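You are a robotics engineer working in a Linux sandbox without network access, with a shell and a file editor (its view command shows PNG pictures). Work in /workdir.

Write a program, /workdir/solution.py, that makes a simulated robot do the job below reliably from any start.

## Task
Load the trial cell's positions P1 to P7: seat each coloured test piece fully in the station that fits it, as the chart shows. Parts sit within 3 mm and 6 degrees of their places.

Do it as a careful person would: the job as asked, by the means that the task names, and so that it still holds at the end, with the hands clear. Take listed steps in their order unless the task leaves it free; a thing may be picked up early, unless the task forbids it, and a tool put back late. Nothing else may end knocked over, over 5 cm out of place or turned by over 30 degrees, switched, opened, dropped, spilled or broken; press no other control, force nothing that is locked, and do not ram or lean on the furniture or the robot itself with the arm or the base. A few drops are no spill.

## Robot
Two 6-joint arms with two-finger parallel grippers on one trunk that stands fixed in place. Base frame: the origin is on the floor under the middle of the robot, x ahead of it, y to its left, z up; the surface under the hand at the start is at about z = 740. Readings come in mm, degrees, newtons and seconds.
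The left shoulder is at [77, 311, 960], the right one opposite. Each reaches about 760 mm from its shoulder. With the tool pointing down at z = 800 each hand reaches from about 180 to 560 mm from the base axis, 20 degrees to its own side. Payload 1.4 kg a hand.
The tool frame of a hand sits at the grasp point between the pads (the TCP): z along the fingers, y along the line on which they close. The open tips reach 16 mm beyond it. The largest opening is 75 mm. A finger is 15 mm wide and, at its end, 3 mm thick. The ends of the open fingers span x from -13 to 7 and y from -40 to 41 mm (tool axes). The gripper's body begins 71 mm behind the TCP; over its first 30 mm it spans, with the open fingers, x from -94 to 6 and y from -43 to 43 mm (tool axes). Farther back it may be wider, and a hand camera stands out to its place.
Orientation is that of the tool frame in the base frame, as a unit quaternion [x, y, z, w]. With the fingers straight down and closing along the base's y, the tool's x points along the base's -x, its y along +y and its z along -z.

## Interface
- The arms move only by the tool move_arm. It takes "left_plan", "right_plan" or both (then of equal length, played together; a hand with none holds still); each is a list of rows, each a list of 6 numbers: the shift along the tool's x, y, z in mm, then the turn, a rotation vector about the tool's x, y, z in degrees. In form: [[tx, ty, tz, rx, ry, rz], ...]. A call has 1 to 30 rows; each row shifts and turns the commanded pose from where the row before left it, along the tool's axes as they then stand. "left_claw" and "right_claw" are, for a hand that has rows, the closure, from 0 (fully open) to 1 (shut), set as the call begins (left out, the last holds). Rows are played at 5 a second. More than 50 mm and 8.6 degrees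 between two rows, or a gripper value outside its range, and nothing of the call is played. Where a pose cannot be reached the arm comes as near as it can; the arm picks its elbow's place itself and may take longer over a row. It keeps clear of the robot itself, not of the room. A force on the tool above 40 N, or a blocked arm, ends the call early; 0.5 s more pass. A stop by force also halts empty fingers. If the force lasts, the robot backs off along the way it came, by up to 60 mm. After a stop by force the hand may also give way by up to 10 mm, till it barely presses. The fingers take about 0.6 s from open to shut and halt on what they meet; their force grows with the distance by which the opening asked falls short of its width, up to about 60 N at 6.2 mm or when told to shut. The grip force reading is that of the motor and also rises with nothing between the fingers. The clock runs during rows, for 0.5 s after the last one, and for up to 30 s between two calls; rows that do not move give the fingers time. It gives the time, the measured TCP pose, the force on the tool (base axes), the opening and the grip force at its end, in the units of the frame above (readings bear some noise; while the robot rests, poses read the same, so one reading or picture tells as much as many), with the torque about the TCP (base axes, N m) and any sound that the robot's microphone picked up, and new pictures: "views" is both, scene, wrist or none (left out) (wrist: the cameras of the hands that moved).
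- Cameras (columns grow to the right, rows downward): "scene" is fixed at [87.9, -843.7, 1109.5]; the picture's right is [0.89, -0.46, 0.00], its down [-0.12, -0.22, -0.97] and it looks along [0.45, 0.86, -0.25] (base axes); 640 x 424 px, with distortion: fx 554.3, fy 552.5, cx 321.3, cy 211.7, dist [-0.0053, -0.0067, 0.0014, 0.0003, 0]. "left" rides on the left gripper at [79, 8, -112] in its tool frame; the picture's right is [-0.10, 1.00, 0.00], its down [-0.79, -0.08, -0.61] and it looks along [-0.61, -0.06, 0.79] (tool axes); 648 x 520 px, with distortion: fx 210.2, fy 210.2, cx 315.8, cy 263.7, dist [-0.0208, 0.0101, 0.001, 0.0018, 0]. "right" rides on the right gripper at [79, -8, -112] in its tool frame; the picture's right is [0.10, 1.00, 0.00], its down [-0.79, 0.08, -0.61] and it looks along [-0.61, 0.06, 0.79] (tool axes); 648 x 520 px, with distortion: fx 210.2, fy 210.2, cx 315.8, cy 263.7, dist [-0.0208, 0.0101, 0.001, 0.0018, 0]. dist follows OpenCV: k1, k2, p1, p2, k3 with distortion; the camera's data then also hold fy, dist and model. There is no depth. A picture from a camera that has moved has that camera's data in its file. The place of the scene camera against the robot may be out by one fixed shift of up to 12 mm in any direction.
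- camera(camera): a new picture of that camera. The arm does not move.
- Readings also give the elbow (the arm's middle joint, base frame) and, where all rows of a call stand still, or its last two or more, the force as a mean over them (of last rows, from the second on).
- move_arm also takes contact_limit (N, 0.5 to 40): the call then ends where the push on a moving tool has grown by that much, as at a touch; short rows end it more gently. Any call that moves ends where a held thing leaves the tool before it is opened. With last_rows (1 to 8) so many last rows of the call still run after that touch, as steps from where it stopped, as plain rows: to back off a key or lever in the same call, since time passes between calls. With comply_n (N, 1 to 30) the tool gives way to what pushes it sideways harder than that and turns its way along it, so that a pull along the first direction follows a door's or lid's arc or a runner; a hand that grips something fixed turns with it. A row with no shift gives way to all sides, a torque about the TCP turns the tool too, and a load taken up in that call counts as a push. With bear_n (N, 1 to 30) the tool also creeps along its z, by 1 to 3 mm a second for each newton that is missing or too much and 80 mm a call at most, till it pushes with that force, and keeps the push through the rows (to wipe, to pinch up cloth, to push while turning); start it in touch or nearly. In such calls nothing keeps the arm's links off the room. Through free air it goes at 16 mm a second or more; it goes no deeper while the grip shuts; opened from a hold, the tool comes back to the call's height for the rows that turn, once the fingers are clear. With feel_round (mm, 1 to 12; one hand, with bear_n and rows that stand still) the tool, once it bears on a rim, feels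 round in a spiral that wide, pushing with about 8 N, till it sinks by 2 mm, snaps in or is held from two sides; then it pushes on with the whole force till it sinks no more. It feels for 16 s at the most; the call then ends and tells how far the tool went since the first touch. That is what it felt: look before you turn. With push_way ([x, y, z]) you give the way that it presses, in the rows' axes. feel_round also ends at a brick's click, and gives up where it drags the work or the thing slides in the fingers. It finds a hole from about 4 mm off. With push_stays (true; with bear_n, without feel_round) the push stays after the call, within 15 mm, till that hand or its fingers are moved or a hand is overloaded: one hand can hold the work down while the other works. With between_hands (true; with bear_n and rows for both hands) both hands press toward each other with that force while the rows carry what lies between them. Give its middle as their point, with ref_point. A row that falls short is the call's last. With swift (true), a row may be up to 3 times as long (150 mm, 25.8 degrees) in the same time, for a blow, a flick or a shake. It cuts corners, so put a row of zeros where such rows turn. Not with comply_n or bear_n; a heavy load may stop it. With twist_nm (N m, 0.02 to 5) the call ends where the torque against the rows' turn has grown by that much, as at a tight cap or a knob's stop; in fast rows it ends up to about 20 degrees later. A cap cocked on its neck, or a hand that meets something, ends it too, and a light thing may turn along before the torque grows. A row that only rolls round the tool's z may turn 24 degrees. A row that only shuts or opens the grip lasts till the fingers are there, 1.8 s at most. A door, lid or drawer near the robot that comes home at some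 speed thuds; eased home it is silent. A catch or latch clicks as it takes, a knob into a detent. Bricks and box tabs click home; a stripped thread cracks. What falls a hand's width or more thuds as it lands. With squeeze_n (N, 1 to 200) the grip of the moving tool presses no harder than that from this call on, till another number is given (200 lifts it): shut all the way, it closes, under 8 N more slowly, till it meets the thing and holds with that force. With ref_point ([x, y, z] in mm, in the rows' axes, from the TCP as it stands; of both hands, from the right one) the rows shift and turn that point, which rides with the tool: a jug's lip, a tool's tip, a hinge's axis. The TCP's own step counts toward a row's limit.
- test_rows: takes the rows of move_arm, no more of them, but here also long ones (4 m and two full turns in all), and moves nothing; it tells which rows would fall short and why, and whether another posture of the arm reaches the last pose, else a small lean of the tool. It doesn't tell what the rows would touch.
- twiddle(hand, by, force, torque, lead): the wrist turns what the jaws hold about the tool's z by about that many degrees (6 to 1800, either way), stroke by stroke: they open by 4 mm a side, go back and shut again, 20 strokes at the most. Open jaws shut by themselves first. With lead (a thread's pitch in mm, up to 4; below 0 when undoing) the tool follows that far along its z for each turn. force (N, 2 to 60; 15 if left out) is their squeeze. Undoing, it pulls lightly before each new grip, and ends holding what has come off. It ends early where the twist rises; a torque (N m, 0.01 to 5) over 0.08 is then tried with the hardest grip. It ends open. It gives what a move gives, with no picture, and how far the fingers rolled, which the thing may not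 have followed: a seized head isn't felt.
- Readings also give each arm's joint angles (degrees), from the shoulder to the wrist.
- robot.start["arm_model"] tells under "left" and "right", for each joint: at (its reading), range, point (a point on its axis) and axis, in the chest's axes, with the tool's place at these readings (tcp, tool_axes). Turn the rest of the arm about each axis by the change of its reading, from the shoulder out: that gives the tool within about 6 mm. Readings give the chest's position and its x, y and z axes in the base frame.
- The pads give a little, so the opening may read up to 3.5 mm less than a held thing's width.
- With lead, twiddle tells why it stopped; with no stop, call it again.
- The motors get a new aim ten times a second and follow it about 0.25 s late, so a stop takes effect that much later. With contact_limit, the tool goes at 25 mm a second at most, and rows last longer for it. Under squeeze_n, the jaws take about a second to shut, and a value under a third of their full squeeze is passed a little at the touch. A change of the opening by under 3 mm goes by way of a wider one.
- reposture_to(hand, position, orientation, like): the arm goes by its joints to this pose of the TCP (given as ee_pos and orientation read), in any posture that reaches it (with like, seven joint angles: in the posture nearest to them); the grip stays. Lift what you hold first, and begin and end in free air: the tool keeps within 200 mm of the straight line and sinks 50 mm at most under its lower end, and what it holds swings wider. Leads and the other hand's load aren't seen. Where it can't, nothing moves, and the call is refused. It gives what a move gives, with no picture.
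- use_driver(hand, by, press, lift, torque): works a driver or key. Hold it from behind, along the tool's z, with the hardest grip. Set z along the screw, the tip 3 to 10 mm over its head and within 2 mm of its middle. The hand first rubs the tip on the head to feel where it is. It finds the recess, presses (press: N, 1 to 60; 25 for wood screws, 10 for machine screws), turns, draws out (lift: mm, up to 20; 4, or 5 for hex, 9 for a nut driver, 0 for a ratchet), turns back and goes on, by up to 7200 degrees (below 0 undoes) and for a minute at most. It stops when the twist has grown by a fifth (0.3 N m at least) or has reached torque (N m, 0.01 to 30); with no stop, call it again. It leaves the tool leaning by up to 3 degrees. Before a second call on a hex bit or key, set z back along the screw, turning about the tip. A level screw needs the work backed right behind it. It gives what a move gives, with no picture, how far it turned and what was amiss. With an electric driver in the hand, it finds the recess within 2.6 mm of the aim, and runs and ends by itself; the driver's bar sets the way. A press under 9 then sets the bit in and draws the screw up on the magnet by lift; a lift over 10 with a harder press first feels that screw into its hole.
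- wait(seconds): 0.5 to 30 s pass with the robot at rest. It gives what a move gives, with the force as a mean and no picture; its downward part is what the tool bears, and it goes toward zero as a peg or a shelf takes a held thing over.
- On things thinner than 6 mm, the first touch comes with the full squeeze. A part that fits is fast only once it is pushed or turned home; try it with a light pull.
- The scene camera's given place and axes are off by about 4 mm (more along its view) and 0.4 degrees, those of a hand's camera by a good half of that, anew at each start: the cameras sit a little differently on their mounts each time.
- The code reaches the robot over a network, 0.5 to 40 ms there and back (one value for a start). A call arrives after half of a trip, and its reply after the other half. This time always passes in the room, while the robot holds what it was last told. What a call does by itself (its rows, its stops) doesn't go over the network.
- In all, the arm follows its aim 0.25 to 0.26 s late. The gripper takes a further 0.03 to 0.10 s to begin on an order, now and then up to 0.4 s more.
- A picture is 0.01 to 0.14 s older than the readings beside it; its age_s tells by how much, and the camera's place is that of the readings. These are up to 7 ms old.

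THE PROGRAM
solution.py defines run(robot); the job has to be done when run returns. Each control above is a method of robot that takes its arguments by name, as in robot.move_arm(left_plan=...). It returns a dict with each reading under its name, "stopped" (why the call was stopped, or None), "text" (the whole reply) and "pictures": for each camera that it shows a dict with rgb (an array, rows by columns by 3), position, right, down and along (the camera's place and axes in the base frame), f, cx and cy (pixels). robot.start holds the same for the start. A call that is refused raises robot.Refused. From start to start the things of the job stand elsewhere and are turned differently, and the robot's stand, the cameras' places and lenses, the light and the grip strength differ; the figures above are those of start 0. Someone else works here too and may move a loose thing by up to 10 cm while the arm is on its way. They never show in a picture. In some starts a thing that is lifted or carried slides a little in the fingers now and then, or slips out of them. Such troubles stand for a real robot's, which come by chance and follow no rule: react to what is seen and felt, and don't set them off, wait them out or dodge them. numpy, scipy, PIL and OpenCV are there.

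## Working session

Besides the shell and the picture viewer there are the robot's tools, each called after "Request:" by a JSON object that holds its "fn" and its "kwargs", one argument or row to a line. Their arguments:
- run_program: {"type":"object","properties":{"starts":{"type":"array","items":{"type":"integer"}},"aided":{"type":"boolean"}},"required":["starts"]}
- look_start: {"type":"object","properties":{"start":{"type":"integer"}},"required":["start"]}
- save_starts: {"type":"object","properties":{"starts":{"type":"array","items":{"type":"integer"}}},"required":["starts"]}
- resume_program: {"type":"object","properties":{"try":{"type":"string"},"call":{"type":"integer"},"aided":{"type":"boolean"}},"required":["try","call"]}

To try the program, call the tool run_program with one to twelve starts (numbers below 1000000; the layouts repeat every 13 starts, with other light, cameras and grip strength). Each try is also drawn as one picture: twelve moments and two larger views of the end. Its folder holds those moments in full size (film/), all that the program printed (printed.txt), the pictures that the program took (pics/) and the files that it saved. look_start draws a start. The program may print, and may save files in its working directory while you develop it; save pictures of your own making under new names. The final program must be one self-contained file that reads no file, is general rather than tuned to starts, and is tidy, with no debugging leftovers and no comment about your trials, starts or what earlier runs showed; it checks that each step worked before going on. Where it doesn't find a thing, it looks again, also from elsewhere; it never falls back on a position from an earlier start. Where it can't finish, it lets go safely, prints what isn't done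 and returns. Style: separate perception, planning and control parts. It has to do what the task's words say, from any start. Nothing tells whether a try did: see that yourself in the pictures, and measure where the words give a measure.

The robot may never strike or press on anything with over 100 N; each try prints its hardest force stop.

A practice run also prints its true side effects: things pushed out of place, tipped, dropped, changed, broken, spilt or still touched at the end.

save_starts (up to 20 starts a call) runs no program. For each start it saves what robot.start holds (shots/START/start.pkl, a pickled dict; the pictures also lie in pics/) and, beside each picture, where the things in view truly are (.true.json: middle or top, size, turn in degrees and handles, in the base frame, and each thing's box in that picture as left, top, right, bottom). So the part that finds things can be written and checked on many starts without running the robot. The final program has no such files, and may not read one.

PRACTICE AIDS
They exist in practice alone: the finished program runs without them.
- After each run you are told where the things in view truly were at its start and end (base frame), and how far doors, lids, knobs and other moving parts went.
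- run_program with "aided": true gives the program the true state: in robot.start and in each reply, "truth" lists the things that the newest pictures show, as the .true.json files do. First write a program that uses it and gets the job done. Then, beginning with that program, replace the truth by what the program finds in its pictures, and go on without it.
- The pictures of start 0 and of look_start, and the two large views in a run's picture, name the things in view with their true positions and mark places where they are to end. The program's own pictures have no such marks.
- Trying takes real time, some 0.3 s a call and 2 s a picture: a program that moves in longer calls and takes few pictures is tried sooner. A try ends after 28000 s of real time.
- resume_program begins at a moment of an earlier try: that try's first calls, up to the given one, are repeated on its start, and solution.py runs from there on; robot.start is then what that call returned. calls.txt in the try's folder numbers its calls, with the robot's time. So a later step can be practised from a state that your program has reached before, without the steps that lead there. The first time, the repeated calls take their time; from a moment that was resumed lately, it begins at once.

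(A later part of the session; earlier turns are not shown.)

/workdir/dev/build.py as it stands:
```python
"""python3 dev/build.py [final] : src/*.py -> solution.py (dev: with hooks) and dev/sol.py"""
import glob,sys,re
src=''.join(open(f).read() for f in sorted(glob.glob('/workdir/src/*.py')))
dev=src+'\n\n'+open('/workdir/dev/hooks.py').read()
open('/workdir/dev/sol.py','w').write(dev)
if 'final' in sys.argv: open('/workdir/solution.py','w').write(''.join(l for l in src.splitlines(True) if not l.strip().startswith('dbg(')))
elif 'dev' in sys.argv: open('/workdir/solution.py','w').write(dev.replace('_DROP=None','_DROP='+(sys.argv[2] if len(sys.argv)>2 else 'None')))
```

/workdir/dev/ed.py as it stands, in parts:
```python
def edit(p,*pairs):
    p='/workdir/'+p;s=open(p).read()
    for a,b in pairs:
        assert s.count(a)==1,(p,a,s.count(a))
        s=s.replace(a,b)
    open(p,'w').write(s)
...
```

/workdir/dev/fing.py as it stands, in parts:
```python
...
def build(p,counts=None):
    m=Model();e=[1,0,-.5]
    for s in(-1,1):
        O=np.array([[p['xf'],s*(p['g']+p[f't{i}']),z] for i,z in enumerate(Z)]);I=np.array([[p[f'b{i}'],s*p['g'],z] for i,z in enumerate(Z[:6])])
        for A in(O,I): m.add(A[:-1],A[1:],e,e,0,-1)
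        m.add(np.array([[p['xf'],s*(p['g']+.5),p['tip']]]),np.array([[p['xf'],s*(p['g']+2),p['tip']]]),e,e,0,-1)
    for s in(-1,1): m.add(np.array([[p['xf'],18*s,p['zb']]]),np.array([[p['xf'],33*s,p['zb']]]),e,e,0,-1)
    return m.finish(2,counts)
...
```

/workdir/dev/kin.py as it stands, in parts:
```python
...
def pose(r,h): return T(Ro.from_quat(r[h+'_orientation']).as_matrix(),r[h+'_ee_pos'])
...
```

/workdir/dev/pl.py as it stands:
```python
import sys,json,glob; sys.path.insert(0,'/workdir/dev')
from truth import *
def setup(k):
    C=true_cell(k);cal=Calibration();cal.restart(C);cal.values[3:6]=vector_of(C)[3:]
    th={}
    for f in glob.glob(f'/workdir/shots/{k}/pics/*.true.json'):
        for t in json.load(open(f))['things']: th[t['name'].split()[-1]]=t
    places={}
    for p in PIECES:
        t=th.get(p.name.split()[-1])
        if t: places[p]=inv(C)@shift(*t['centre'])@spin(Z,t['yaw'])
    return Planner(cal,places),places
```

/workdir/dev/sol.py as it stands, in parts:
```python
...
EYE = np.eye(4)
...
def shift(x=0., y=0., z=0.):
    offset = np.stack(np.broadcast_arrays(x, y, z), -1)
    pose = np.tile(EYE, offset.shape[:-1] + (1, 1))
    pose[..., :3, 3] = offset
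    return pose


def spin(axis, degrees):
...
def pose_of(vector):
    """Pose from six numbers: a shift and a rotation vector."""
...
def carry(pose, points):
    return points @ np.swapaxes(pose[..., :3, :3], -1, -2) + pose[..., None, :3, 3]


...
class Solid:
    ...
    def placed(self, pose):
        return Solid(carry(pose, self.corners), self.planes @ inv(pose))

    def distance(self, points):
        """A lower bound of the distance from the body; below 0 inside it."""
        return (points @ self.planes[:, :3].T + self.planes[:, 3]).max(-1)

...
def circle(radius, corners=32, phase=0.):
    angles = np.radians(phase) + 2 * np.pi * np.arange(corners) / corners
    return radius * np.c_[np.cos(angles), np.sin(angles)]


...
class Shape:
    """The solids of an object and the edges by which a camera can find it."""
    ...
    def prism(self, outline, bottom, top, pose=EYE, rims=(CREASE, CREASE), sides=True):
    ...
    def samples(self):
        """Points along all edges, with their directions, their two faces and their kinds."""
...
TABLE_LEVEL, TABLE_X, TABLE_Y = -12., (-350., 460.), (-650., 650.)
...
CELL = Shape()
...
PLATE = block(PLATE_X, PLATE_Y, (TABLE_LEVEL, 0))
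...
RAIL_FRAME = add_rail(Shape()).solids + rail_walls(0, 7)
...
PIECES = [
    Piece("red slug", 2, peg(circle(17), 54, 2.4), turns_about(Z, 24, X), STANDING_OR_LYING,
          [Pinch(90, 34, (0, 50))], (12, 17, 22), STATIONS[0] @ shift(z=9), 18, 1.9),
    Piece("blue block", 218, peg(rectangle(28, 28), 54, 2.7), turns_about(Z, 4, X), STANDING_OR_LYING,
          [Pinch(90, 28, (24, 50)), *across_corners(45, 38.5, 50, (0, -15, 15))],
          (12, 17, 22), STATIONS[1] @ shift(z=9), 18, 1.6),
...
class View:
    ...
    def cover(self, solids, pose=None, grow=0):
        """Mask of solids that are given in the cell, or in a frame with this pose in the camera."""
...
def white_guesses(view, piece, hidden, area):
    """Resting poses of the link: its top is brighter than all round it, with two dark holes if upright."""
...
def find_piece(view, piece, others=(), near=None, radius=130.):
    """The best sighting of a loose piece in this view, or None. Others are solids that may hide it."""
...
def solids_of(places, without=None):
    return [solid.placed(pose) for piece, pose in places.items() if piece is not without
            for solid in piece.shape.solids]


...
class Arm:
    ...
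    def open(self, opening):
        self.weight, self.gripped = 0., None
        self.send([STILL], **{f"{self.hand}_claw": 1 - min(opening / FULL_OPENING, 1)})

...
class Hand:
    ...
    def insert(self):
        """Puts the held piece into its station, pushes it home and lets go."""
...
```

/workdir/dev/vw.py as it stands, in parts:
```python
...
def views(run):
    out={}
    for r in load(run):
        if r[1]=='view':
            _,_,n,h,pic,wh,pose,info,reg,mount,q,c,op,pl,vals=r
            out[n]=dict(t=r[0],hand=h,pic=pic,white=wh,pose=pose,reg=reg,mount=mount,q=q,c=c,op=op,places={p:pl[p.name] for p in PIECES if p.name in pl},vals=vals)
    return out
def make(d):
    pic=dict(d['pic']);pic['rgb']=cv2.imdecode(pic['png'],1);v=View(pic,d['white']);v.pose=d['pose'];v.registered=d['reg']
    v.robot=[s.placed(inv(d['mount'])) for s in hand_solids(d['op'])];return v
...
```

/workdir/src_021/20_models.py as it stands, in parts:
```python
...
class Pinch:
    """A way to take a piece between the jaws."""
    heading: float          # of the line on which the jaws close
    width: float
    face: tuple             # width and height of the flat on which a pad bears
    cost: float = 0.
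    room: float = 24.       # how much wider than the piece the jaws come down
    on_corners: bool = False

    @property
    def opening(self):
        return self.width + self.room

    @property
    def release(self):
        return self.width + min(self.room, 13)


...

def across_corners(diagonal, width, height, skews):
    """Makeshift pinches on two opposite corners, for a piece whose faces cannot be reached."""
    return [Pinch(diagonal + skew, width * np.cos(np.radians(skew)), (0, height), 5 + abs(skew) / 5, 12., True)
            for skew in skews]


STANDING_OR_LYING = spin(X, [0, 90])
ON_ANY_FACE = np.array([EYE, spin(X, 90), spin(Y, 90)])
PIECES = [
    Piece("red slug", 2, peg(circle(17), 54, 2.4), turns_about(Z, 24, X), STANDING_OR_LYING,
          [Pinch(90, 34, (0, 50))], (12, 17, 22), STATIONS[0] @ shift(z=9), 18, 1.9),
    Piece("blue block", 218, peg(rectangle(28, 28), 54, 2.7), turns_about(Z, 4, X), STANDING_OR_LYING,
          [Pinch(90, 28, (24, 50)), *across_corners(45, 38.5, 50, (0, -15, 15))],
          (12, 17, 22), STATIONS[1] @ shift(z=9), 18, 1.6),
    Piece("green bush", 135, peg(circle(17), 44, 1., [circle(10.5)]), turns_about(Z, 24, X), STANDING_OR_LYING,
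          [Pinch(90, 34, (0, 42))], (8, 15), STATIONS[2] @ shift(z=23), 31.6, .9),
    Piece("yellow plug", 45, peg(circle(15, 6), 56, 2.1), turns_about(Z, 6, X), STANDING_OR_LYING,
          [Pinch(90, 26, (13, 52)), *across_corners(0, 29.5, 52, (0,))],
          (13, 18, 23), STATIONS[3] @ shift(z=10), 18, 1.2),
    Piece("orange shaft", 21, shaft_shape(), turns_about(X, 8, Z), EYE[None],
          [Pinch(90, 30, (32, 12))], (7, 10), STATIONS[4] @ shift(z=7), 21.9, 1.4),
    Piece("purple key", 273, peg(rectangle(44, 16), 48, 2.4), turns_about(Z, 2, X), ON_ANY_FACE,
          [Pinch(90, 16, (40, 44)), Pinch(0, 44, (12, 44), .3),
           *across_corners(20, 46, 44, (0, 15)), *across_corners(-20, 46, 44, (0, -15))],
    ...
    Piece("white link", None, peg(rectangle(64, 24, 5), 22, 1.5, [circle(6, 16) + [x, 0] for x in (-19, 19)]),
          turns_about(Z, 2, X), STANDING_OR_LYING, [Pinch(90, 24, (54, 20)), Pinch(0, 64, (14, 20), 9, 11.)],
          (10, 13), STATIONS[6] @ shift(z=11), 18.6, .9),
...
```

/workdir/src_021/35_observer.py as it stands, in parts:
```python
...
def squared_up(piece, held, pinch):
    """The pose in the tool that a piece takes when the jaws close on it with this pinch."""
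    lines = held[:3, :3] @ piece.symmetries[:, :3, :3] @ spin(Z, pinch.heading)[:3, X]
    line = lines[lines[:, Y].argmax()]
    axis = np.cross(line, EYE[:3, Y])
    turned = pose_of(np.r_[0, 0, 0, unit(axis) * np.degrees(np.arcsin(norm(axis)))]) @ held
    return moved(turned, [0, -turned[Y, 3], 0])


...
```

```bash
cd /workdir; python3 dev/sm.py 021 | grep -v "no grip\|no place\|still holds\|^ *$" | cut -c1-260 | head -230
```

```text
== 021_start10
  76 slug l l15 w34 c0.1 hp G32.3 
   !!98.9 NOTE inject drop red slug [ 17.4 231.   80.1]
   !!102.2 MISHAP the left hand has lost its piece
      S-
 111 slug l l35 w34 c10.4 hp G32.3 uu L1 15 6 1 0 in(-0.1 0.0 -1.2)  Ssl.92(-0.5)
 186 block r l60 w28 c8.3 hp G27.4 
   !!229.3 NOTE inject drop blue block [ -0.9 -68.7 186. ]
   !!232.6 MISHAP the right hand has lost its piece
      S-
 271 bush r l30 w34 c0.5 hp G33.2 
   !!304.1 NOTE inject drop green bush [-41.5  30.4 106.4]
   !!307.0 MISHAP the right hand has lost its piece
      S-
 324 bush l l25 w34 c7.2 hp G33.3 uu L-3 19 10 -0 in(-0.5 0.4 -0.3)  Sbu.91(-0.3)
 384 plug l l20 w26 c0.1 hp G25.4 
   !!421.9 NOTE inject drop yellow plug [-28.7  42.1 129.7]
   !!425.3 MISHAP the left hand has lost its piece
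      S-
 435 plug l l31 w30 c22.6 ~hp G28.9 uuu L-1 7 0 in(0.5 0.7 0.1)  Spl.82(0.7)
 507 shaft l l30 w30 c4.8 ~
 520 shaft l l45 w30 c10.5 ~~h~p G29.1 ~
   !!561.1 NOTE inject drop orange shaft [ -1.6 -59.6  88.1]
   !!564.8 MISHAP the left hand has lost its piece
      Ssh.89(0.4 r-14 t15)
 595 shaft l l41 w30 c10.1  Ssh.97(0.5 r-17 t15)hp G29.3 uuu L-0 9 1 1 in(-1.0 -0.4 0.1)  Ssh.94(-0.4 r-1 t45)
 657 key l l55 w44 c3.0 hp G43.2 
   !!701.2 NOTE inject drop purple key [ 28.  -62.4 147.7]
   !!705.0 MISHAP the left hand has lost its piece
      S-
 821 link r l10 w24 c4.0 ~~h~p G23.6 ~
   !!853.3 NOTE inject drop white link [  -8.6 -201.9   81.4]
   !!856.2 MISHAP the right hand has lost its piece
      S-
 866 link r l10 w24 c3.7 hp G23.5 u L-0 8 1 1 in(-0.5 0.4 0.6)  Sli.94(-0.4) Ssl.97(0.4) Sbu.89(0.0) Spl.71(0.0) Sli.87(0.1) Ssh.90(0.3 r-0 t45)
the right hand has lost its piece
Not done: not seated are blue block, purple key.
== 021_start12
  66 slug l l10 w34 c0.0 hp G32.4 uu L-2 7 1 in(-0.7 0.3 0.5)  Ssl.86(-0.5)
 126 block r l65 w28 c6.2 hpp G27.6 
   !!174.7 NOTE inject drop blue block [ 44.6  84.  133.6]
   !!178.1 MISHAP the right hand has lost its piece
      S-
 295 bush r l40 w34 c0.9 hp G33.0 
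   !!337.9 NOTE inject drop green bush [-32.3  17.5 106.9]
   !!341.6 MISHAP the right hand has lost its piece
      S-
 358 bush l l35 w34 c6.4 hppp G32.9 uu L-1 22 13 3 -1 in(0.6 -0.2 -0.4)  Sbu.93(-0.0)
 472 plug l l15 w26 c0.1 hpp G25.4 
   !!500.6 NOTE inject drop yellow plug [ 37.8  12.9 135.3]
   !!503.6 MISHAP the left hand has lost its piece
      S- S-
 518 shaft l l25 w30 c4.3 ~~h~p G29.5 ~
   !!580.1 NOTE inject drop orange shaft [-14.5 -47.   91.5]
   !!583.1 MISHAP the left hand has lost its piece
      S- Ssh.86(6.5 r2 t44)
 614 shaft l l25 w30 c2.1  Ssh.79(8.3 r4 t44)h
   !!629.9 MISHAP the orange shaft is no longer where it was
 640 shaft r l16 w30 c17.7 
   !!660.8 MISHAP the orange shaft is not where it was
      Ssh.69(9.9 r5 t44)
 684 shaft l l22 w30 c2.2  Ssh.74(8.7 r4 t44)
   !!696.1 MISHAP the orange shaft is no longer where it was
 700 shaft l l26 w30 c2.1  Ssh.80(8.5 r4 t44)
   !!710.7 MISHAP the orange shaft is no longer where it was
 714 shaft l l24 w30 c2.1  Ssh.81(8.2 r3 t44)hp G29.1 [slid -3 -0 -2 0 14 0]
   !!734.0 MISHAP the orange shaft cannot be placed as it is held
      S-
   !!759.0 NOTE astray [-0.   1.3 -2.4  0.6 -0.   0. ]
   !!759.0 MISHAP the orange shaft is nowhere to be seen
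 759 key l l45 w44 c2.2 
 759 key l l45 w44 c2.2 
 759 key l l45 w44 c2.2 
 759 key l l45 w44 c2.2 
 759 key l l45 w44 c2.2 
 759 key l l45 w44 c2.2 
 759 key l l45 w44 c2.2 
 759 key l l45 w44 c2.2 
 759 key l l45 w44 c2.2 
 759 key l l45 w44 c2.2 
 759 key l l45 w44 c2.2 
 759 key l l45 w44 c2.2 
 759 link r l10 w24 c4.0 
 759 link r l10 w24 c4.0 
 759 link r l10 w24 c4.0 
 759 link r l10 w24 c4.0 
 759 link r l10 w24 c4.0 
 759 link r l10 w24 c4.0 
 759 link r l10 w24 c4.0 
 759 link r l10 w24 c4.0 
 759 link r l10 w24 c4.0 
 759 link r l10 w24 c4.0 
 759 link r l10 w24 c4.0 
 759 link r l10 w24 c4.0 
Not done: not seated are blue block, yellow plug, orange shaft, purple key, white link.
== 021_start5
~~
  76 slug l l35 w34 c0.7 ~hp G32.6 
   !!110.6 NOTE inject drop red slug [-44.8 177.2  84.9]
   !!113.6 MISHAP the left hand has lost its piece
      S-
 121 slug l l15 w34 c0.0 hp G32.4 u L-1 10 2 1 in(-0.6 0.4 0.4)  Ssl.93(-0.6)
 185 block r l55 w28 c2.8 hp G27.5 
   !!222.9 NOTE inject drop blue block [-67.5  33.8 112.8]
   !!225.9 MISHAP the right hand has lost its piece
      S- S-
 243 block l l50 w28 c2.0 
 250 block l l30 w28 c6.5 hp G27.5 uuu L-1 4 1 1 in(0.1 -0.6 0.5)  Sbl.79(1.3)
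 314 bush r l30 w34 c0.4 
 327 bush r l30 w34 c0.4 hp G33.0 
   !!355.5 NOTE inject drop green bush [-67.7  -3.9  77.7]
   !!358.8 MISHAP the right hand has lost its piece
      S-
 366 bush l l20 w34 c0.1 hp G32.9 uuu L-1 23 13 0 in(-0.9 0.4 0.1)  Sbu.86(-0.5)
 426 plug l l25 w26 c0.3 hp G25.5 
   !!461.5 NOTE inject drop yellow plug [ 28.6  14.4 140.3]
   !!464.9 MISHAP the left hand has lost its piece
      S-
 489 shaft l l35 w30 c5.5 hp G29.4 
   !!549.6 NOTE inject drop orange shaft [-32.  -25.   92.5]
   !!552.9 MISHAP the left hand has lost its piece
      S-
 574 shaft r l15 w30 c3.9 hp G29.3 u
   !!615.6 NOTE creep [ 0.1 -0.1 -1.1  1.1  0.2 -0. ]
     u L-2 10 2 2 1 in(0.7 -0.2 1.9)  Ssh.89(-1.2 r-1 t88)
 636 key l l60 w44 c3.0 hp G43.5 
   !!686.9 NOTE inject drop purple key [ 72.2 -80.1 136.2]
   !!689.9 MISHAP the left hand has lost its piece
      S-
 712 key r l55 w16 c14.5 RELAY 
 720 key r l35 w46 c8.9 
 732 key r l55 w16 c14.3 RELAY h~
   !!748.0 MISHAP the purple key is no longer where it was
 760 key r l55 w16 c15.4 RELAY h
   !!775.0 MISHAP the purple key is no longer where it was
 785 key r l55 w16 c14.4 RELAY 
   !!792.2 NOTE astray [ 0.2 -1.1  0.   2.2  0.6  0.5]
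   !!796.0 NOTE astray [ 0.  -0.9  0.1  2.1  0.2  0.3]
 801 key r l40 w44 c6.9 
 812 key r l55 w16 c14.5 RELAY 
 822 key r l35 w46 c9.6 
 836 key r l55 w16 c14.4 RELAY 
 846 key r l40 w44 c7.4 
   !!858.6 MISHAP the purple key does not stay put
 864 key r l55 w16 c14.4 RELAY h~
   !!883.6 MISHAP the purple key is no longer where it was
 888 key r l55 w16 c14.7 RELAY 
 890 key r l40 w44 c7.3 
 904 key r l55 w16 c14.4 RELAY 
 915 key r l35 w46 c8.9 
 927 key r l55 w16 c14.3 RELAY hh
   !!954.9 MISHAP the purple key is no longer where it was
 959 key r l55 w16 c14.2 RELAY h~
   !!969.8 MISHAP the purple key is no longer where it was
 974 key r l55 w16 c14.8 RELAY h
   !!984.1 MISHAP the purple key is no longer where it was
 988 key r l55 w16 c14.5 RELAY 
 991 key r l40 w44 c7.2 
1003 key r l55 w16 c14.5 RELAY h
   !!1019.8 MISHAP the purple key is no longer where it was
1024 key r l55 w16 c14.4 RELAY 
1026 key r l40 w44 c5.6 
1037 key r l55 w16 c14.5 RELAY 
1047 key r l40 w44 c6.0 
1059 key r l55 w16 c14.5 RELAY 
1069 key r l40 w44 c6.2 
   !!1080.5 MISHAP the purple key does not stay put
1086 key r l55 w16 c14.4 RELAY 
1096 key r l40 w44 c6.8 
1107 key r l55 w16 c14.5 RELAY h~
   !!1126.5 MISHAP the purple key is no longer where it was
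1130 key r l55 w16 c14.5 RELAY h
   !!1140.2 MISHAP the purple key is no longer where it was
1144 link r l0 w24 c3.5 ~~h~p G23.6 ~
   !!1174.9 NOTE inject drop white link [   0.1 -186.7   82.3]
   !!1177.9 MISHAP the right hand has lost its piece
      S- S- S- S- S- S- S- S-
   !!1241.4 MISHAP the white link is nowhere to be seen
      Ssl.89(0.5) Sbl.95(1.2) Sbu.75(-0.6) Ssh.88(0.2 r-3 t88)
ere it was
the purple key is no longer where it was
the purple key does not stay put
the purple key is no longer where it was
the purple key is no longer where it was
the right hand has lost its piece
the white link is nowhere to be seen
Not done: not seated are yellow plug, purple key, white link.
== 021_start6
~
  74 slug l l20 w34 c0.1 hp G32.9 
   !!98.5 NOTE inject drop red slug [ -1.6 194.1  99.5]
   !!101.8 MISHAP the left hand has lost its piece
      S-
 116 slug l l55 w34 c8.2 hp G32.8 uu L-2 7 1 in(0.0 -0.3 -0.9)  Ssl.92(2.7) Ssl.95(0.6)
 200 block r l55 w38 c14.4 RELAY hp G37.4 [slid 2 -0 3 0 -0 0]u L-0 -0
 270 block l l60 w28 c3.4 hpp G27.9 
   !!314.9 NOTE inject drop blue block [ 55.3 101.6 131.6]
   !!317.9 MISHAP the left hand has lost its piece
      S- S- S- S-
 345 block l l50 w28 c14.6 RELAY hhp G27.8 
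   !!369.2 STOP t: 369.2
   !!369.2 MISHAP the left arm was stopped: stopped in row 9 (left hand): the held thing left the tool; the commanded pose is now the measured one
      S-
 383 block l l50 w28 c14.1 RELAY hp G27.6 [slid -6 0 10 0 -3 0]uuu L-2 -4
 440 block l l60 w28 c2.9 hp G27.6 uuu L-0 16 2 2 in(0.1 0.6 0.7)  Sbl.68(1.2)
 519 bush r l40 w34 c1.0 hp G32.9 
   !!559.7 NOTE inject drop green bush [-65.2  15.2  94.4]
   !!562.9 MISHAP the right hand has lost its piece
      S-
 580 bush l l30 w34 c0.4 hp G32.9 uu L-3 15 3 0 in(0.0 0.0 0.1)  Sbu.80(0.3)
 629 plug l l35 w30 c15.1 hp G28.9 
   !!669.8 NOTE inject drop yellow plug [-28.7  35.9 135.1]
   !!673.1 MISHAP the left hand has lost its piece
      S-
 692 shaft l l45 w30 c6.0 
   !!715.8 MISHAP the orange shaft is not where it was
      S-
 726 shaft l l45 w30 c6.2 hp G29.0 
   !!757.5 NOTE inject drop orange shaft [-37.9 -39.4  89.4]
   !!760.6 MISHAP the left hand has lost its piece
      S-
 800 key l l25 w44 c7.7 RELAY hp G43.4 u L0 0
 917 key r l50 w44 c2.8 hp G43.3 
   !!956.0 NOTE inject drop purple key [ 23.2 -75.3 114.8]
   !!959.4 MISHAP the right hand has lost its piece
      S- S-
 969 key r l50 w44 c3.1 
   !!976.2 MISHAP the purple key is not where it was
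      S- S- S- S- S- S- S- S-
   !!1026.7 MISHAP the purple key is nowhere to be seen
```

View /workdir/runs/021_start5/film.png

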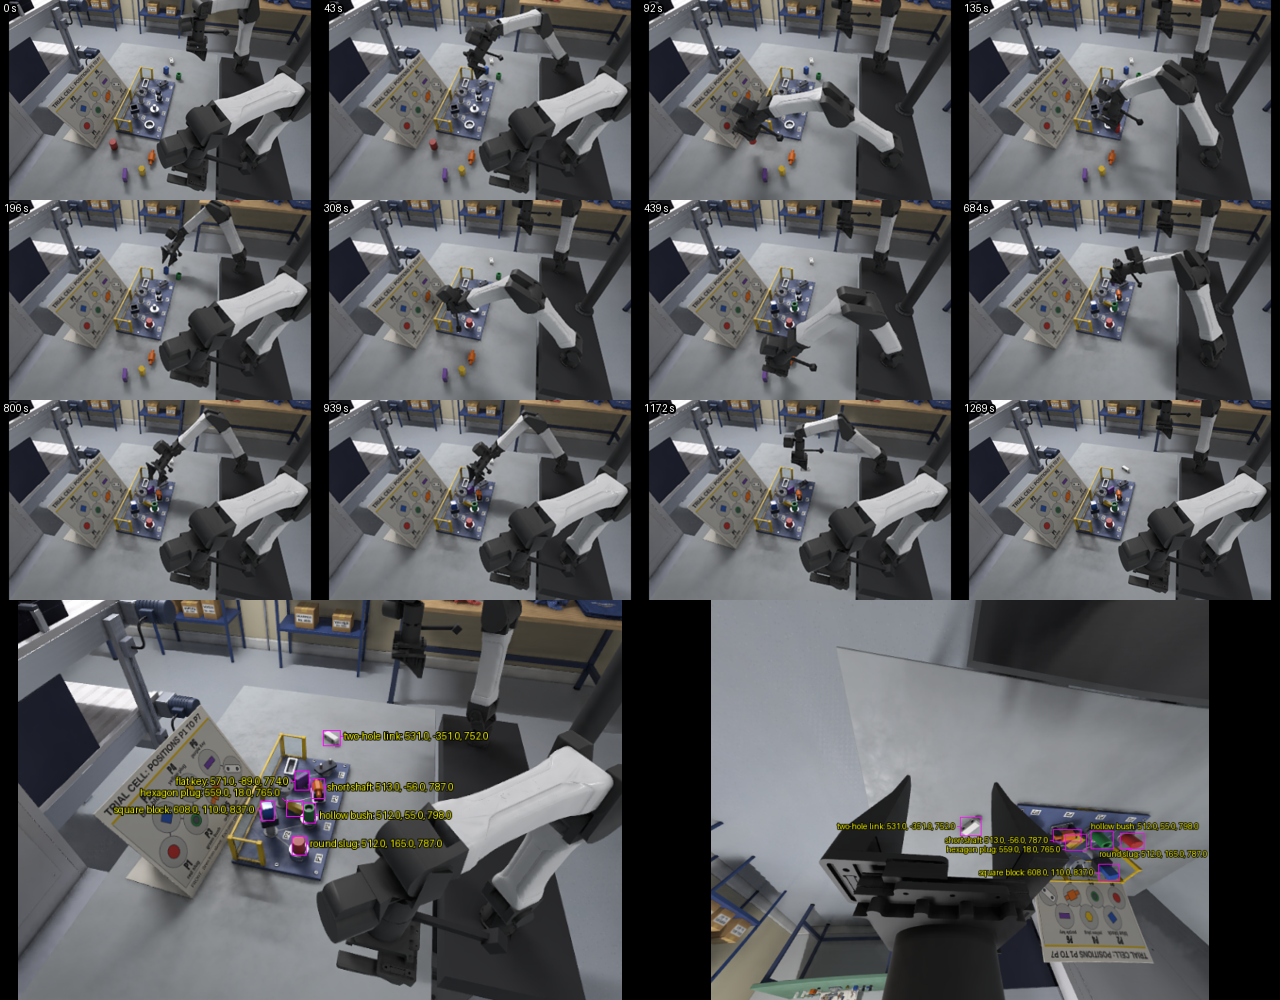

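```bash
cd /workdir; cat dev/rec.py dev/truth.py dev/vw.py; grep -n "plug" runs/021_start6/log.txt | sed -n 1,200p | awk '$1>660 && $1<700' | head -20; awk '$1>1174 && $1<1242' runs/021_start5/log.txt | grep -v STATION | head -40
```

```text
import pickle,numpy as np
np.set_printoptions(precision=2,suppress=True,linewidth=170)
def load(run):
    out=[]
    with open(f'/workdir/runs/{run}/rec.pkl','rb') as f:
        while True:
            try: out.append(pickle.load(f))
            except EOFError: break
    return out
import sys; sys.path.insert(0,'/workdir/dev')
from rec import *; import sol; from sol import *
ORI={0:(562,0),1:(612,-50),2:(512,-100),3:(612,50),4:(327,-468),5:(512,0),6:(562,0),7:(512,-100),8:(562,-50),9:(512,-50),10:(512,0),11:(512,100),12:(512,50)}
def true_cell(start):
    k=start%13;return shift(*ORI[k],752)@spin(Z,-45 if k==4 else 0)
def start_of(run): return int(run.split('start')[1])
BY={p.name:p for p in PIECES}
def entry(truth,name):
    for t in truth or []:
        if t['name'].split()[-1]==name.split()[-1]: return t
"""python3 dev/vw.py RUN n1 n2 .. -> v/g.png : whole pictures of these views with the cell's edges"""
import sys; sys.path.insert(0,'/workdir/dev')
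from rec import *; import sol; from sol import *
def views(run):
    out={}
    for r in load(run):
        if r[1]=='view':
            _,_,n,h,pic,wh,pose,info,reg,mount,q,c,op,pl,vals=r
            out[n]=dict(t=r[0],hand=h,pic=pic,white=wh,pose=pose,reg=reg,mount=mount,q=q,c=c,op=op,places={p:pl[p.name] for p in PIECES if p.name in pl},vals=vals)
    return out
def make(d):
    pic=dict(d['pic']);pic['rgb']=cv2.imdecode(pic['png'],1);v=View(pic,d['white']);v.pose=d['pose'];v.registered=d['reg']
    v.robot=[s.placed(inv(d['mount'])) for s in hand_solids(d['op'])];return v
def draw(v,shapes,k=1):
    im=(255*(v.image.clip(0,255)/255)**.7).astype(np.uint8);im=cv2.resize(im,None,fx=k,fy=k,interpolation=cv2.INTER_CUBIC)
    for shape,P,col in shapes:
        pts=shape.edges_seen_from((inv(P)@v.pose)[:3,3])[0];loc=carry(inv(v.pose)@P,pts);ok=v.shows(loc)
        for s in v.robot: ok&=~s.hides(np.zeros(3),loc)
        for p in (v.pixels(loc[ok])+.5)*k-.5: cv2.circle(im,tuple((p*8).astype(int)),3,col,-1,cv2.LINE_AA,3)
    return im
if __name__=='__main__':
    V=views(sys.argv[1]);ims=[]
    for n in map(int,sys.argv[2:]):
        v=make(V[n]);ims.append(draw(v,[(CELL,EYE,(0,255,255))]+[(p.shape,P,(0,255,0)) for p,P in V[n]['places'].items()]))
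    while len(ims)%2 and len(ims)>1: ims.append(ims[0]*0)
    cv2.imwrite('/workdir/v/g.png',(np.vstack([np.hstack(ims[k:k+2]) for k in range(0,len(ims),2)]))[...,::-1])
1174.9 NOTE inject drop white link [   0.1 -186.7   82.3]
1177.9 MISHAP the right hand has lost its piece
1188.8 v140 r q0.76 n1543 [-0.9 -0.6 -0.8  0.1 -0.1 -0.1] 
1188.8   truth white link T[531.0, -351.0, 752.0] y-35.0 t90
1188.8   truth white link T[531.0, -351.0, 752.0] y-35.0 t90
1198.5 v141 r q0.76 n1320 [-0.3 -0.6 -0.7  0.3 -0.   0.1] 
1198.5   truth white link T[531.0, -351.0, 752.0] y-35.0 t90
1207.7 v142 r q0.78 n1300 [-0.4 -0.4 -0.5 -0.1 -0.  -0.2] 
1207.7   truth white link T[531.0, -351.0, 752.0] y-35.0 t90
1215.0 v143 r q0.79 n1949 [-0.8  0.1  0.2 -0.1  0.1  0.2] 
1215.0   truth white link T[531.0, -351.0, 752.0] y-35.0 t90
1222.0 v144 r q0.76 n1774 [-0.9 -1.2 -0.6 -0.  -0.1  0.2] 
1222.0   truth white link T[531.0, -351.0, 752.0] y-35.0 t90
1235.2 v145 l q0.85 n2015 [-0.   0.1 -0.1 -0.  -0.   0. ] 
1235.2   truth white link T[531.0, -351.0, 752.0] y-35.0 t90
1241.4 v146 l q0.88 n1021 [ 0.7 -1.4 -1.   0.   0.  -0. ] 
1241.4   truth white link T[531.0, -351.0, 752.0] y-35.0 t90
1241.4 MISHAP the white link is nowhere to be seen
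```

```bash
cd /workdir; export OPENBLAS_NUM_THREADS=1; python3 dev/vw.py 021_start5 140 141 142 143; awk '$1>660 && $1<720' runs/021_start6/log.txt | grep -v "no grip" | head -30; cat > dev/a28.py <<'E'
import sys; sys.path.insert(0,'/workdir/dev')
from vw import *
V=views('021_start5');p=PIECES[6]
for n in (140,141,142,143,144):
    v=make(V[n]);others=solids_of(V[n]['places'],p)
    area=np.array([TABLE_X,TABLE_Y]).T
    hidden = v.robot_mask | v.cover([*CELL.solids, *RAIL_FRAME, *others], grow=1)
    print(n,[(round(float(s),2),P[:3,3].round(0),round(P[2,2])) for s,P in white_guesses(v,p,hidden,area)][:3])
    s=find_piece(v,p,others);print('  ',s and (s.pose[:3,3],s.score,s.grain))
E
python3 dev/a28.py
```

```text
 669.8 NOTE inject drop yellow plug [-28.7  35.9 135.1]
 673.1 MISHAP the left hand has lost its piece
 683.7 v89 l q0.86 n1749 [-0.9  0.4  0.3  0.  -0.1 -0. ] 
 683.7   truth yellow plug T[444.0, -71.0, 753.0] y-40.0 t90
 683.7   STATION yellow plug q0.00 g1.5 [-0.  0. -0.  0.  0. -0.] T[444.0, -71.0, 753.0] y-40.0 t90
 692.0 PLAN orange shaft left lean 45 w30 c6.0 [-185.3  121.1   13.9] -> None
 715.8 v90 l q0.79 n1378 [-0.5  0.7  0.3  0.2  0.   0. ] 
 715.8   track orange shaft 0.01 [-181.6  113.1    2.8    0.2   -0.1  112.1] T[348.0, 191.0, 755.0] y-65.0 t0
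 715.8 MISHAP the orange shaft is not where it was
140 [(1.0, array([-64.,  22.,  11.]), 1), (1.0, array([-66., -74.,  11.]), 1), (1.0, array([-64., -76.,  11.]), 1)]
   None
141 [(0.97, array([ -56., -186.,   11.]), 1), (0.92, array([ -54., -180.,   11.]), 1), (0.83, array([ -54., -184.,   11.]), 1)]
   None
142 [(0.85, array([ -64., -156.,   11.]), 1), (0.83, array([  12., -344.,   -1.]), 1), (0.81, array([  10., -342.,   -1.]), 1)]
   None
143 [(1.0, array([-58.,  42.,  11.]), 1), (1.0, array([-60.,  40.,  11.]), 1), (1.0, array([-58.,  42.,  11.]), 1)]
   None
144 [(1.0, array([-68.,  38.,  11.]), 1), (0.97, array([-68.,  40.,  11.]), 1), (0.95, array([-68.,  40.,  11.]), 1)]
   None
```

View /workdir/v/g.png

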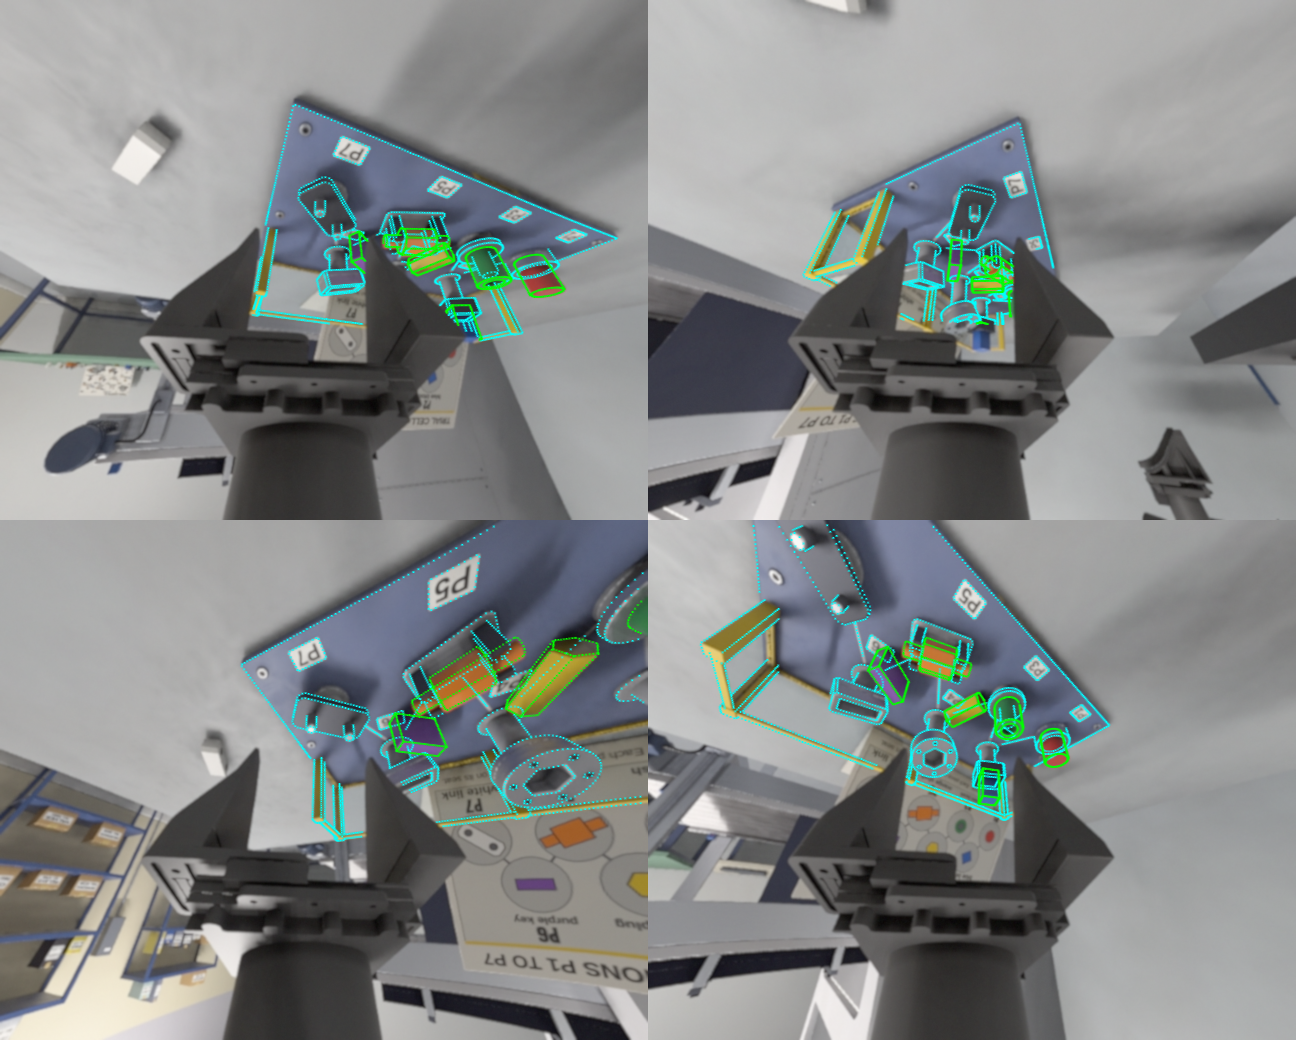

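```bash
cd /workdir; export OPENBLAS_NUM_THREADS=1
cat > dev/settle.py <<'E'
"""synthetic resting poses on the plate -> dev/rests.pkl"""
import sys,time,pickle; sys.path.insert(0,'/workdir/dev')
from pl import *
rng=np.random.default_rng(int(sys.argv[1]))
STEMS=[Shape().prism(circle(12),0,20,shift(0,y)).solids[0] for y in (55,-165)]
def settle(k):
    p=PIECES[k];others=[s.placed(q.seat) for q in PIECES[:k] for s in q.shape.solids]
    solids=[*CELL.solids,*STEMS,*others,PLATE]
    fixed=np.vstack([CELL.samples[0]]+[carry(q.seat,q.shape.samples[0]) for q in PIECES[:k]]);fixed=fixed[fixed[:,2]>1]
    pts=p.shape.samples[0][::3]
    x=rng.uniform(-60,p.seat[0,3]+25);y=p.seat[1,3]+rng.normal()*25
    P=shift(x,y,135);P[:3,:3]=Rotation.random(random_state=rng).as_matrix()
    def pen(Ps):
        w=carry(Ps,pts);c=Ps[0,:3,3];d=w[...,2]-TABLE_LEVEL
        for s in solids:
            if s.distance(c[None])[0]<48: d=np.minimum(d,s.distance(w))
        f=fixed[norm(fixed-c,axis=1)<46];d=d.min(1)
        if len(f):
            l=carry(inv(Ps),f)
            for s in p.shape.solids: d=np.minimum(d,s.distance(l).min(1))
        return d
    mu=rng.uniform(.02,.25);fails=0;step=3;drift=np.r_[rng.normal(size=2)*.5,0]
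    for it in range(900):
        ch=rng.normal(size=(48,6))*step*[1,1,1,2,2,2];ch[:,2]=-np.abs(ch[:,2])*rng.uniform(0,1,48)
        m=shift(*P[:3,3]);Ps=m@pose_of(ch)@inv(m)@P
        gain=-ch[:,2]-mu*norm(ch[:,:2],axis=1)*.5-.01*norm(ch[:,3:],axis=1)+ch[:,:3]@drift*(it<40)*.5
        gain[pen(Ps)<-.3]=-1
        if gain.max()>0: P=Ps[gain.argmax()];fails=0;step=min(step*1.1,3)
        else:
            fails+=1;step=max(step*.8,.25)
            if fails>14: break
    return P
out=[]
for n in range(int(sys.argv[2])):
    k=[1,3,5,0,2,4,6,1,3,5][n%10];t=time.time();P=settle(k)
    low=carry(P,PIECES[k].shape.corners)[:,2].min()
    out.append((k,P))
    if n<30: print(PIECES[k].name,P[:3,3].round(),P[2,:3].round(2),round(low,1),round(time.time()-t,1),flush=True)
pickle.dump(out,open(f'/workdir/dev/rests{sys.argv[1]}.pkl','wb'))
E
time python3 dev/settle.py 0 30
```

```text
blue block [97. 93. 89.] [-1.  0. -0.] 74.7 0.1
yellow plug [39. 18. 13.] [-0.9 -0.5 -0. ] -0.3 0.4
purple key [  27. -292.   10.] [ 1.  0. -0.] -12.3 0.1
red slug [ 92. 177.  17.] [0.6 0.8 0. ] -0.3 0.5
green bush [  5. 123.  17.] [ 0.8  0.6 -0. ] -0.3 0.9
orange shaft [ -91. -134.    3.] [-0.  1.  0.] -12.3 0.1
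white link [ -43. -191.   32.] [-1.  0. -0.] -0.3 0.2
blue block [ 86. 166.  14.] [-0. -1.  0.] -0.3 0.2
yellow plug [ 45. -30.  13.] [ 0.9 -0.5  0. ] -0.3 0.3
purple key [-37. -96.  22.] [-1. -0.  0.] -0.3 0.2
blue block [57. 90. 16.] [ 0.1  1.  -0. ] -0.3 0.2
yellow plug [ 20. 122.  13.] [-0.9  0.5  0. ] -0.3 0.3
purple key [-14. -97.  22.] [-1. -0.  0.] -0.3 0.3
red slug [-138.   37.    5.] [ 0.3  0.9 -0. ] -12.3 0.1
green bush [77. 71. 17.] [-0.3  0.9 -0. ] -0.3 0.7
orange shaft [   8. -112.   15.] [0.  0.7 0.7] -0.3 0.5
white link [  44. -304.   -1.] [ 0. -0.  1.] -12.3 0.1
blue block [ 42. 143.  14.] [-1.  0.  0.] -0.3 0.3
yellow plug [ 35. -54.  13.] [0.9 0.5 0. ] -0.3 0.2
purple key [  35. -118.    8.] [ 0. -1. -0.] -0.3 0.3
blue block [-52. 145.  14.] [ 0. -1.  0.] -0.3 0.3
yellow plug [-46. -93.  13.] [0.9 0.5 0. ] -0.3 0.1
purple key [-150. -116.   -4.] [ 0. -1. -0.] -12.3 0.1
red slug [ 66. 192.  17.] [0.8 0.6 0. ] -0.3 0.2
green bush [-150.  107.   10.] [-0.  0. -1.] -12.3 0.1
orange shaft [90. 35. 15.] [-0. -0.  1.] -0.3 0.5
white link [   2. -115.   28.] [-0.7 -0.7 -0. ] -0.3 0.5
blue block [ 10. 120.  27.] [-0. -0. -1.] -0.3 0.2
yellow plug [187. -85.  16.] [ 0. -0.  1.] -12.3 0.1
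purple key [  40. -106.    8.] [ 0.  1. -0.] -0.3 0.4
real	0m8.884s
user	0m8.340s
sys	0m0.476s
```

```bash
cd /workdir; export OPENBLAS_NUM_THREADS=1; python3 dev/settle.py 1 400 > /dev/null; python3 - <<'E'
import sys; sys.path.insert(0,'dev')
from ed import *
p='src/20_models.py'
edit(p,('''    heading: float          # of the line on which the jaws close
    width: float
''','''    turn: np.ndarray        # from the piece's frame to one in which the jaws close along y
    width: float
'''),
('''def across_corners(diagonal, width, height, skews):
    """Makeshift pinches on two opposite corners, for a piece whose faces cannot be reached."""
    return [Pinch(diagonal + skew, width * np.cos(np.radians(skew)), (0, height), 5 + abs(skew) / 5, 12., True)
            for skew in skews]

''','''def across_corners(diagonal, width, height, skews):
    """Pinches on two opposite corners, for a piece whose faces cannot be reached."""
    return [Pinch(spin(Z, diagonal + skew - 90), width * np.cos(np.radians(skew)), (0, height), 5 + abs(skew) / 5,
                  12., True) for skew in skews]


LENGTHWISE, END_TO_END = spin(Z, -90), spin(X, 90)
'''),
('[Pinch(90, 34, (0, 50))], (12','[Pinch(EYE, 34, (0, 50)), Pinch(END_TO_END, 54, (21, 21))], (12'),
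('[Pinch(90, 28, (24, 50)), *across','[Pinch(EYE, 28, (24, 50)), Pinch(END_TO_END, 54, (24, 24)), *across'),
('[Pinch(90, 34, (0, 42))]','[Pinch(EYE, 34, (0, 42)), Pinch(END_TO_END, 44, (24, 24))]'),
('[Pinch(90, 26, (13, 52)), *across','[Pinch(EYE, 26, (13, 52)), Pinch(END_TO_END, 56, (20, 20)), *across'),
('[Pinch(90, 30, (32, 12))]','[Pinch(EYE, 30, (32, 12))]'),
('[Pinch(90, 16, (40, 44)), Pinch(0, 44, (12, 44), .3),','[Pinch(EYE, 16, (40, 44)), Pinch(LENGTHWISE, 44, (12, 44), .3), Pinch(END_TO_END, 48, (40, 12)),'),
('[Pinch(90, 24, (54, 20)), Pinch(0, 64, (14, 20), 9, 11.)]','\n          [Pinch(EYE, 24, (54, 20)), Pinch(LENGTHWISE, 64, (14, 20), 9, 11.), Pinch(END_TO_END, 22, (54, 20))]'),
)
edit('src/35_observer.py',('piece.symmetries[:, :3, :3] @ spin(Z, pinch.heading)[:3, X]','piece.symmetries[:, :3, :3] @ pinch.turn[:3, Y]'))
E
grep -n "heading" src/*.py | grep pinch; sed -n '/^STANDING_OR/,/^]/p' src/20_models.py
```

```text
src/40_planning.py:42:            grips.append((spin(Z, pinch.heading - 90) @ tool, pinch, cost))
STANDING_OR_LYING = spin(X, [0, 90])
ON_ANY_FACE = np.array([EYE, spin(X, 90), spin(Y, 90)])
PIECES = [
    Piece("red slug", 2, peg(circle(17), 54, 2.4), turns_about(Z, 24, X), STANDING_OR_LYING,
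          [Pinch(EYE, 34, (0, 50)), Pinch(END_TO_END, 54, (21, 21))], (12, 17, 22), STATIONS[0] @ shift(z=9), 18, 1.9),
    Piece("blue block", 218, peg(rectangle(28, 28), 54, 2.7), turns_about(Z, 4, X), STANDING_OR_LYING,
          [Pinch(EYE, 28, (24, 50)), Pinch(END_TO_END, 54, (24, 24)), *across_corners(45, 38.5, 50, (0, -15, 15))],
          (12, 17, 22), STATIONS[1] @ shift(z=9), 18, 1.6),
    Piece("green bush", 135, peg(circle(17), 44, 1., [circle(10.5)]), turns_about(Z, 24, X), STANDING_OR_LYING,
          [Pinch(EYE, 34, (0, 42)), Pinch(END_TO_END, 44, (24, 24))], (8, 15), STATIONS[2] @ shift(z=23), 31.6, .9),
    Piece("yellow plug", 45, peg(circle(15, 6), 56, 2.1), turns_about(Z, 6, X), STANDING_OR_LYING,
          [Pinch(EYE, 26, (13, 52)), Pinch(END_TO_END, 56, (20, 20)), *across_corners(0, 29.5, 52, (0,))],
          (13, 18, 23), STATIONS[3] @ shift(z=10), 18, 1.2),
    Piece("orange shaft", 21, shaft_shape(), turns_about(X, 8, Z), EYE[None],
          [Pinch(EYE, 30, (32, 12))], (7, 10), STATIONS[4] @ shift(z=7), 21.9, 1.4),
    Piece("purple key", 273, peg(rectangle(44, 16), 48, 2.4), turns_about(Z, 2, X), ON_ANY_FACE,
          [Pinch(EYE, 16, (40, 44)), Pinch(LENGTHWISE, 44, (12, 44), .3), Pinch(END_TO_END, 48, (40, 12)),
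           *across_corners(20, 46, 44, (0, 15)), *across_corners(-20, 46, 44, (0, -15))],
          (15, 20), STATIONS[5] @ shift(z=8), 16, 1.2),
    Piece("white link", None, peg(rectangle(64, 24, 5), 22, 1.5, [circle(6, 16) + [x, 0] for x in (-19, 19)]),
          turns_about(Z, 2, X), STANDING_OR_LYING, 
          [Pinch(EYE, 24, (54, 20)), Pinch(LENGTHWISE, 64, (14, 20), 9, 11.), Pinch(END_TO_END, 22, (54, 20))],
          (10, 13), STATIONS[6] @ shift(z=11), 18.6, .9),
]
```

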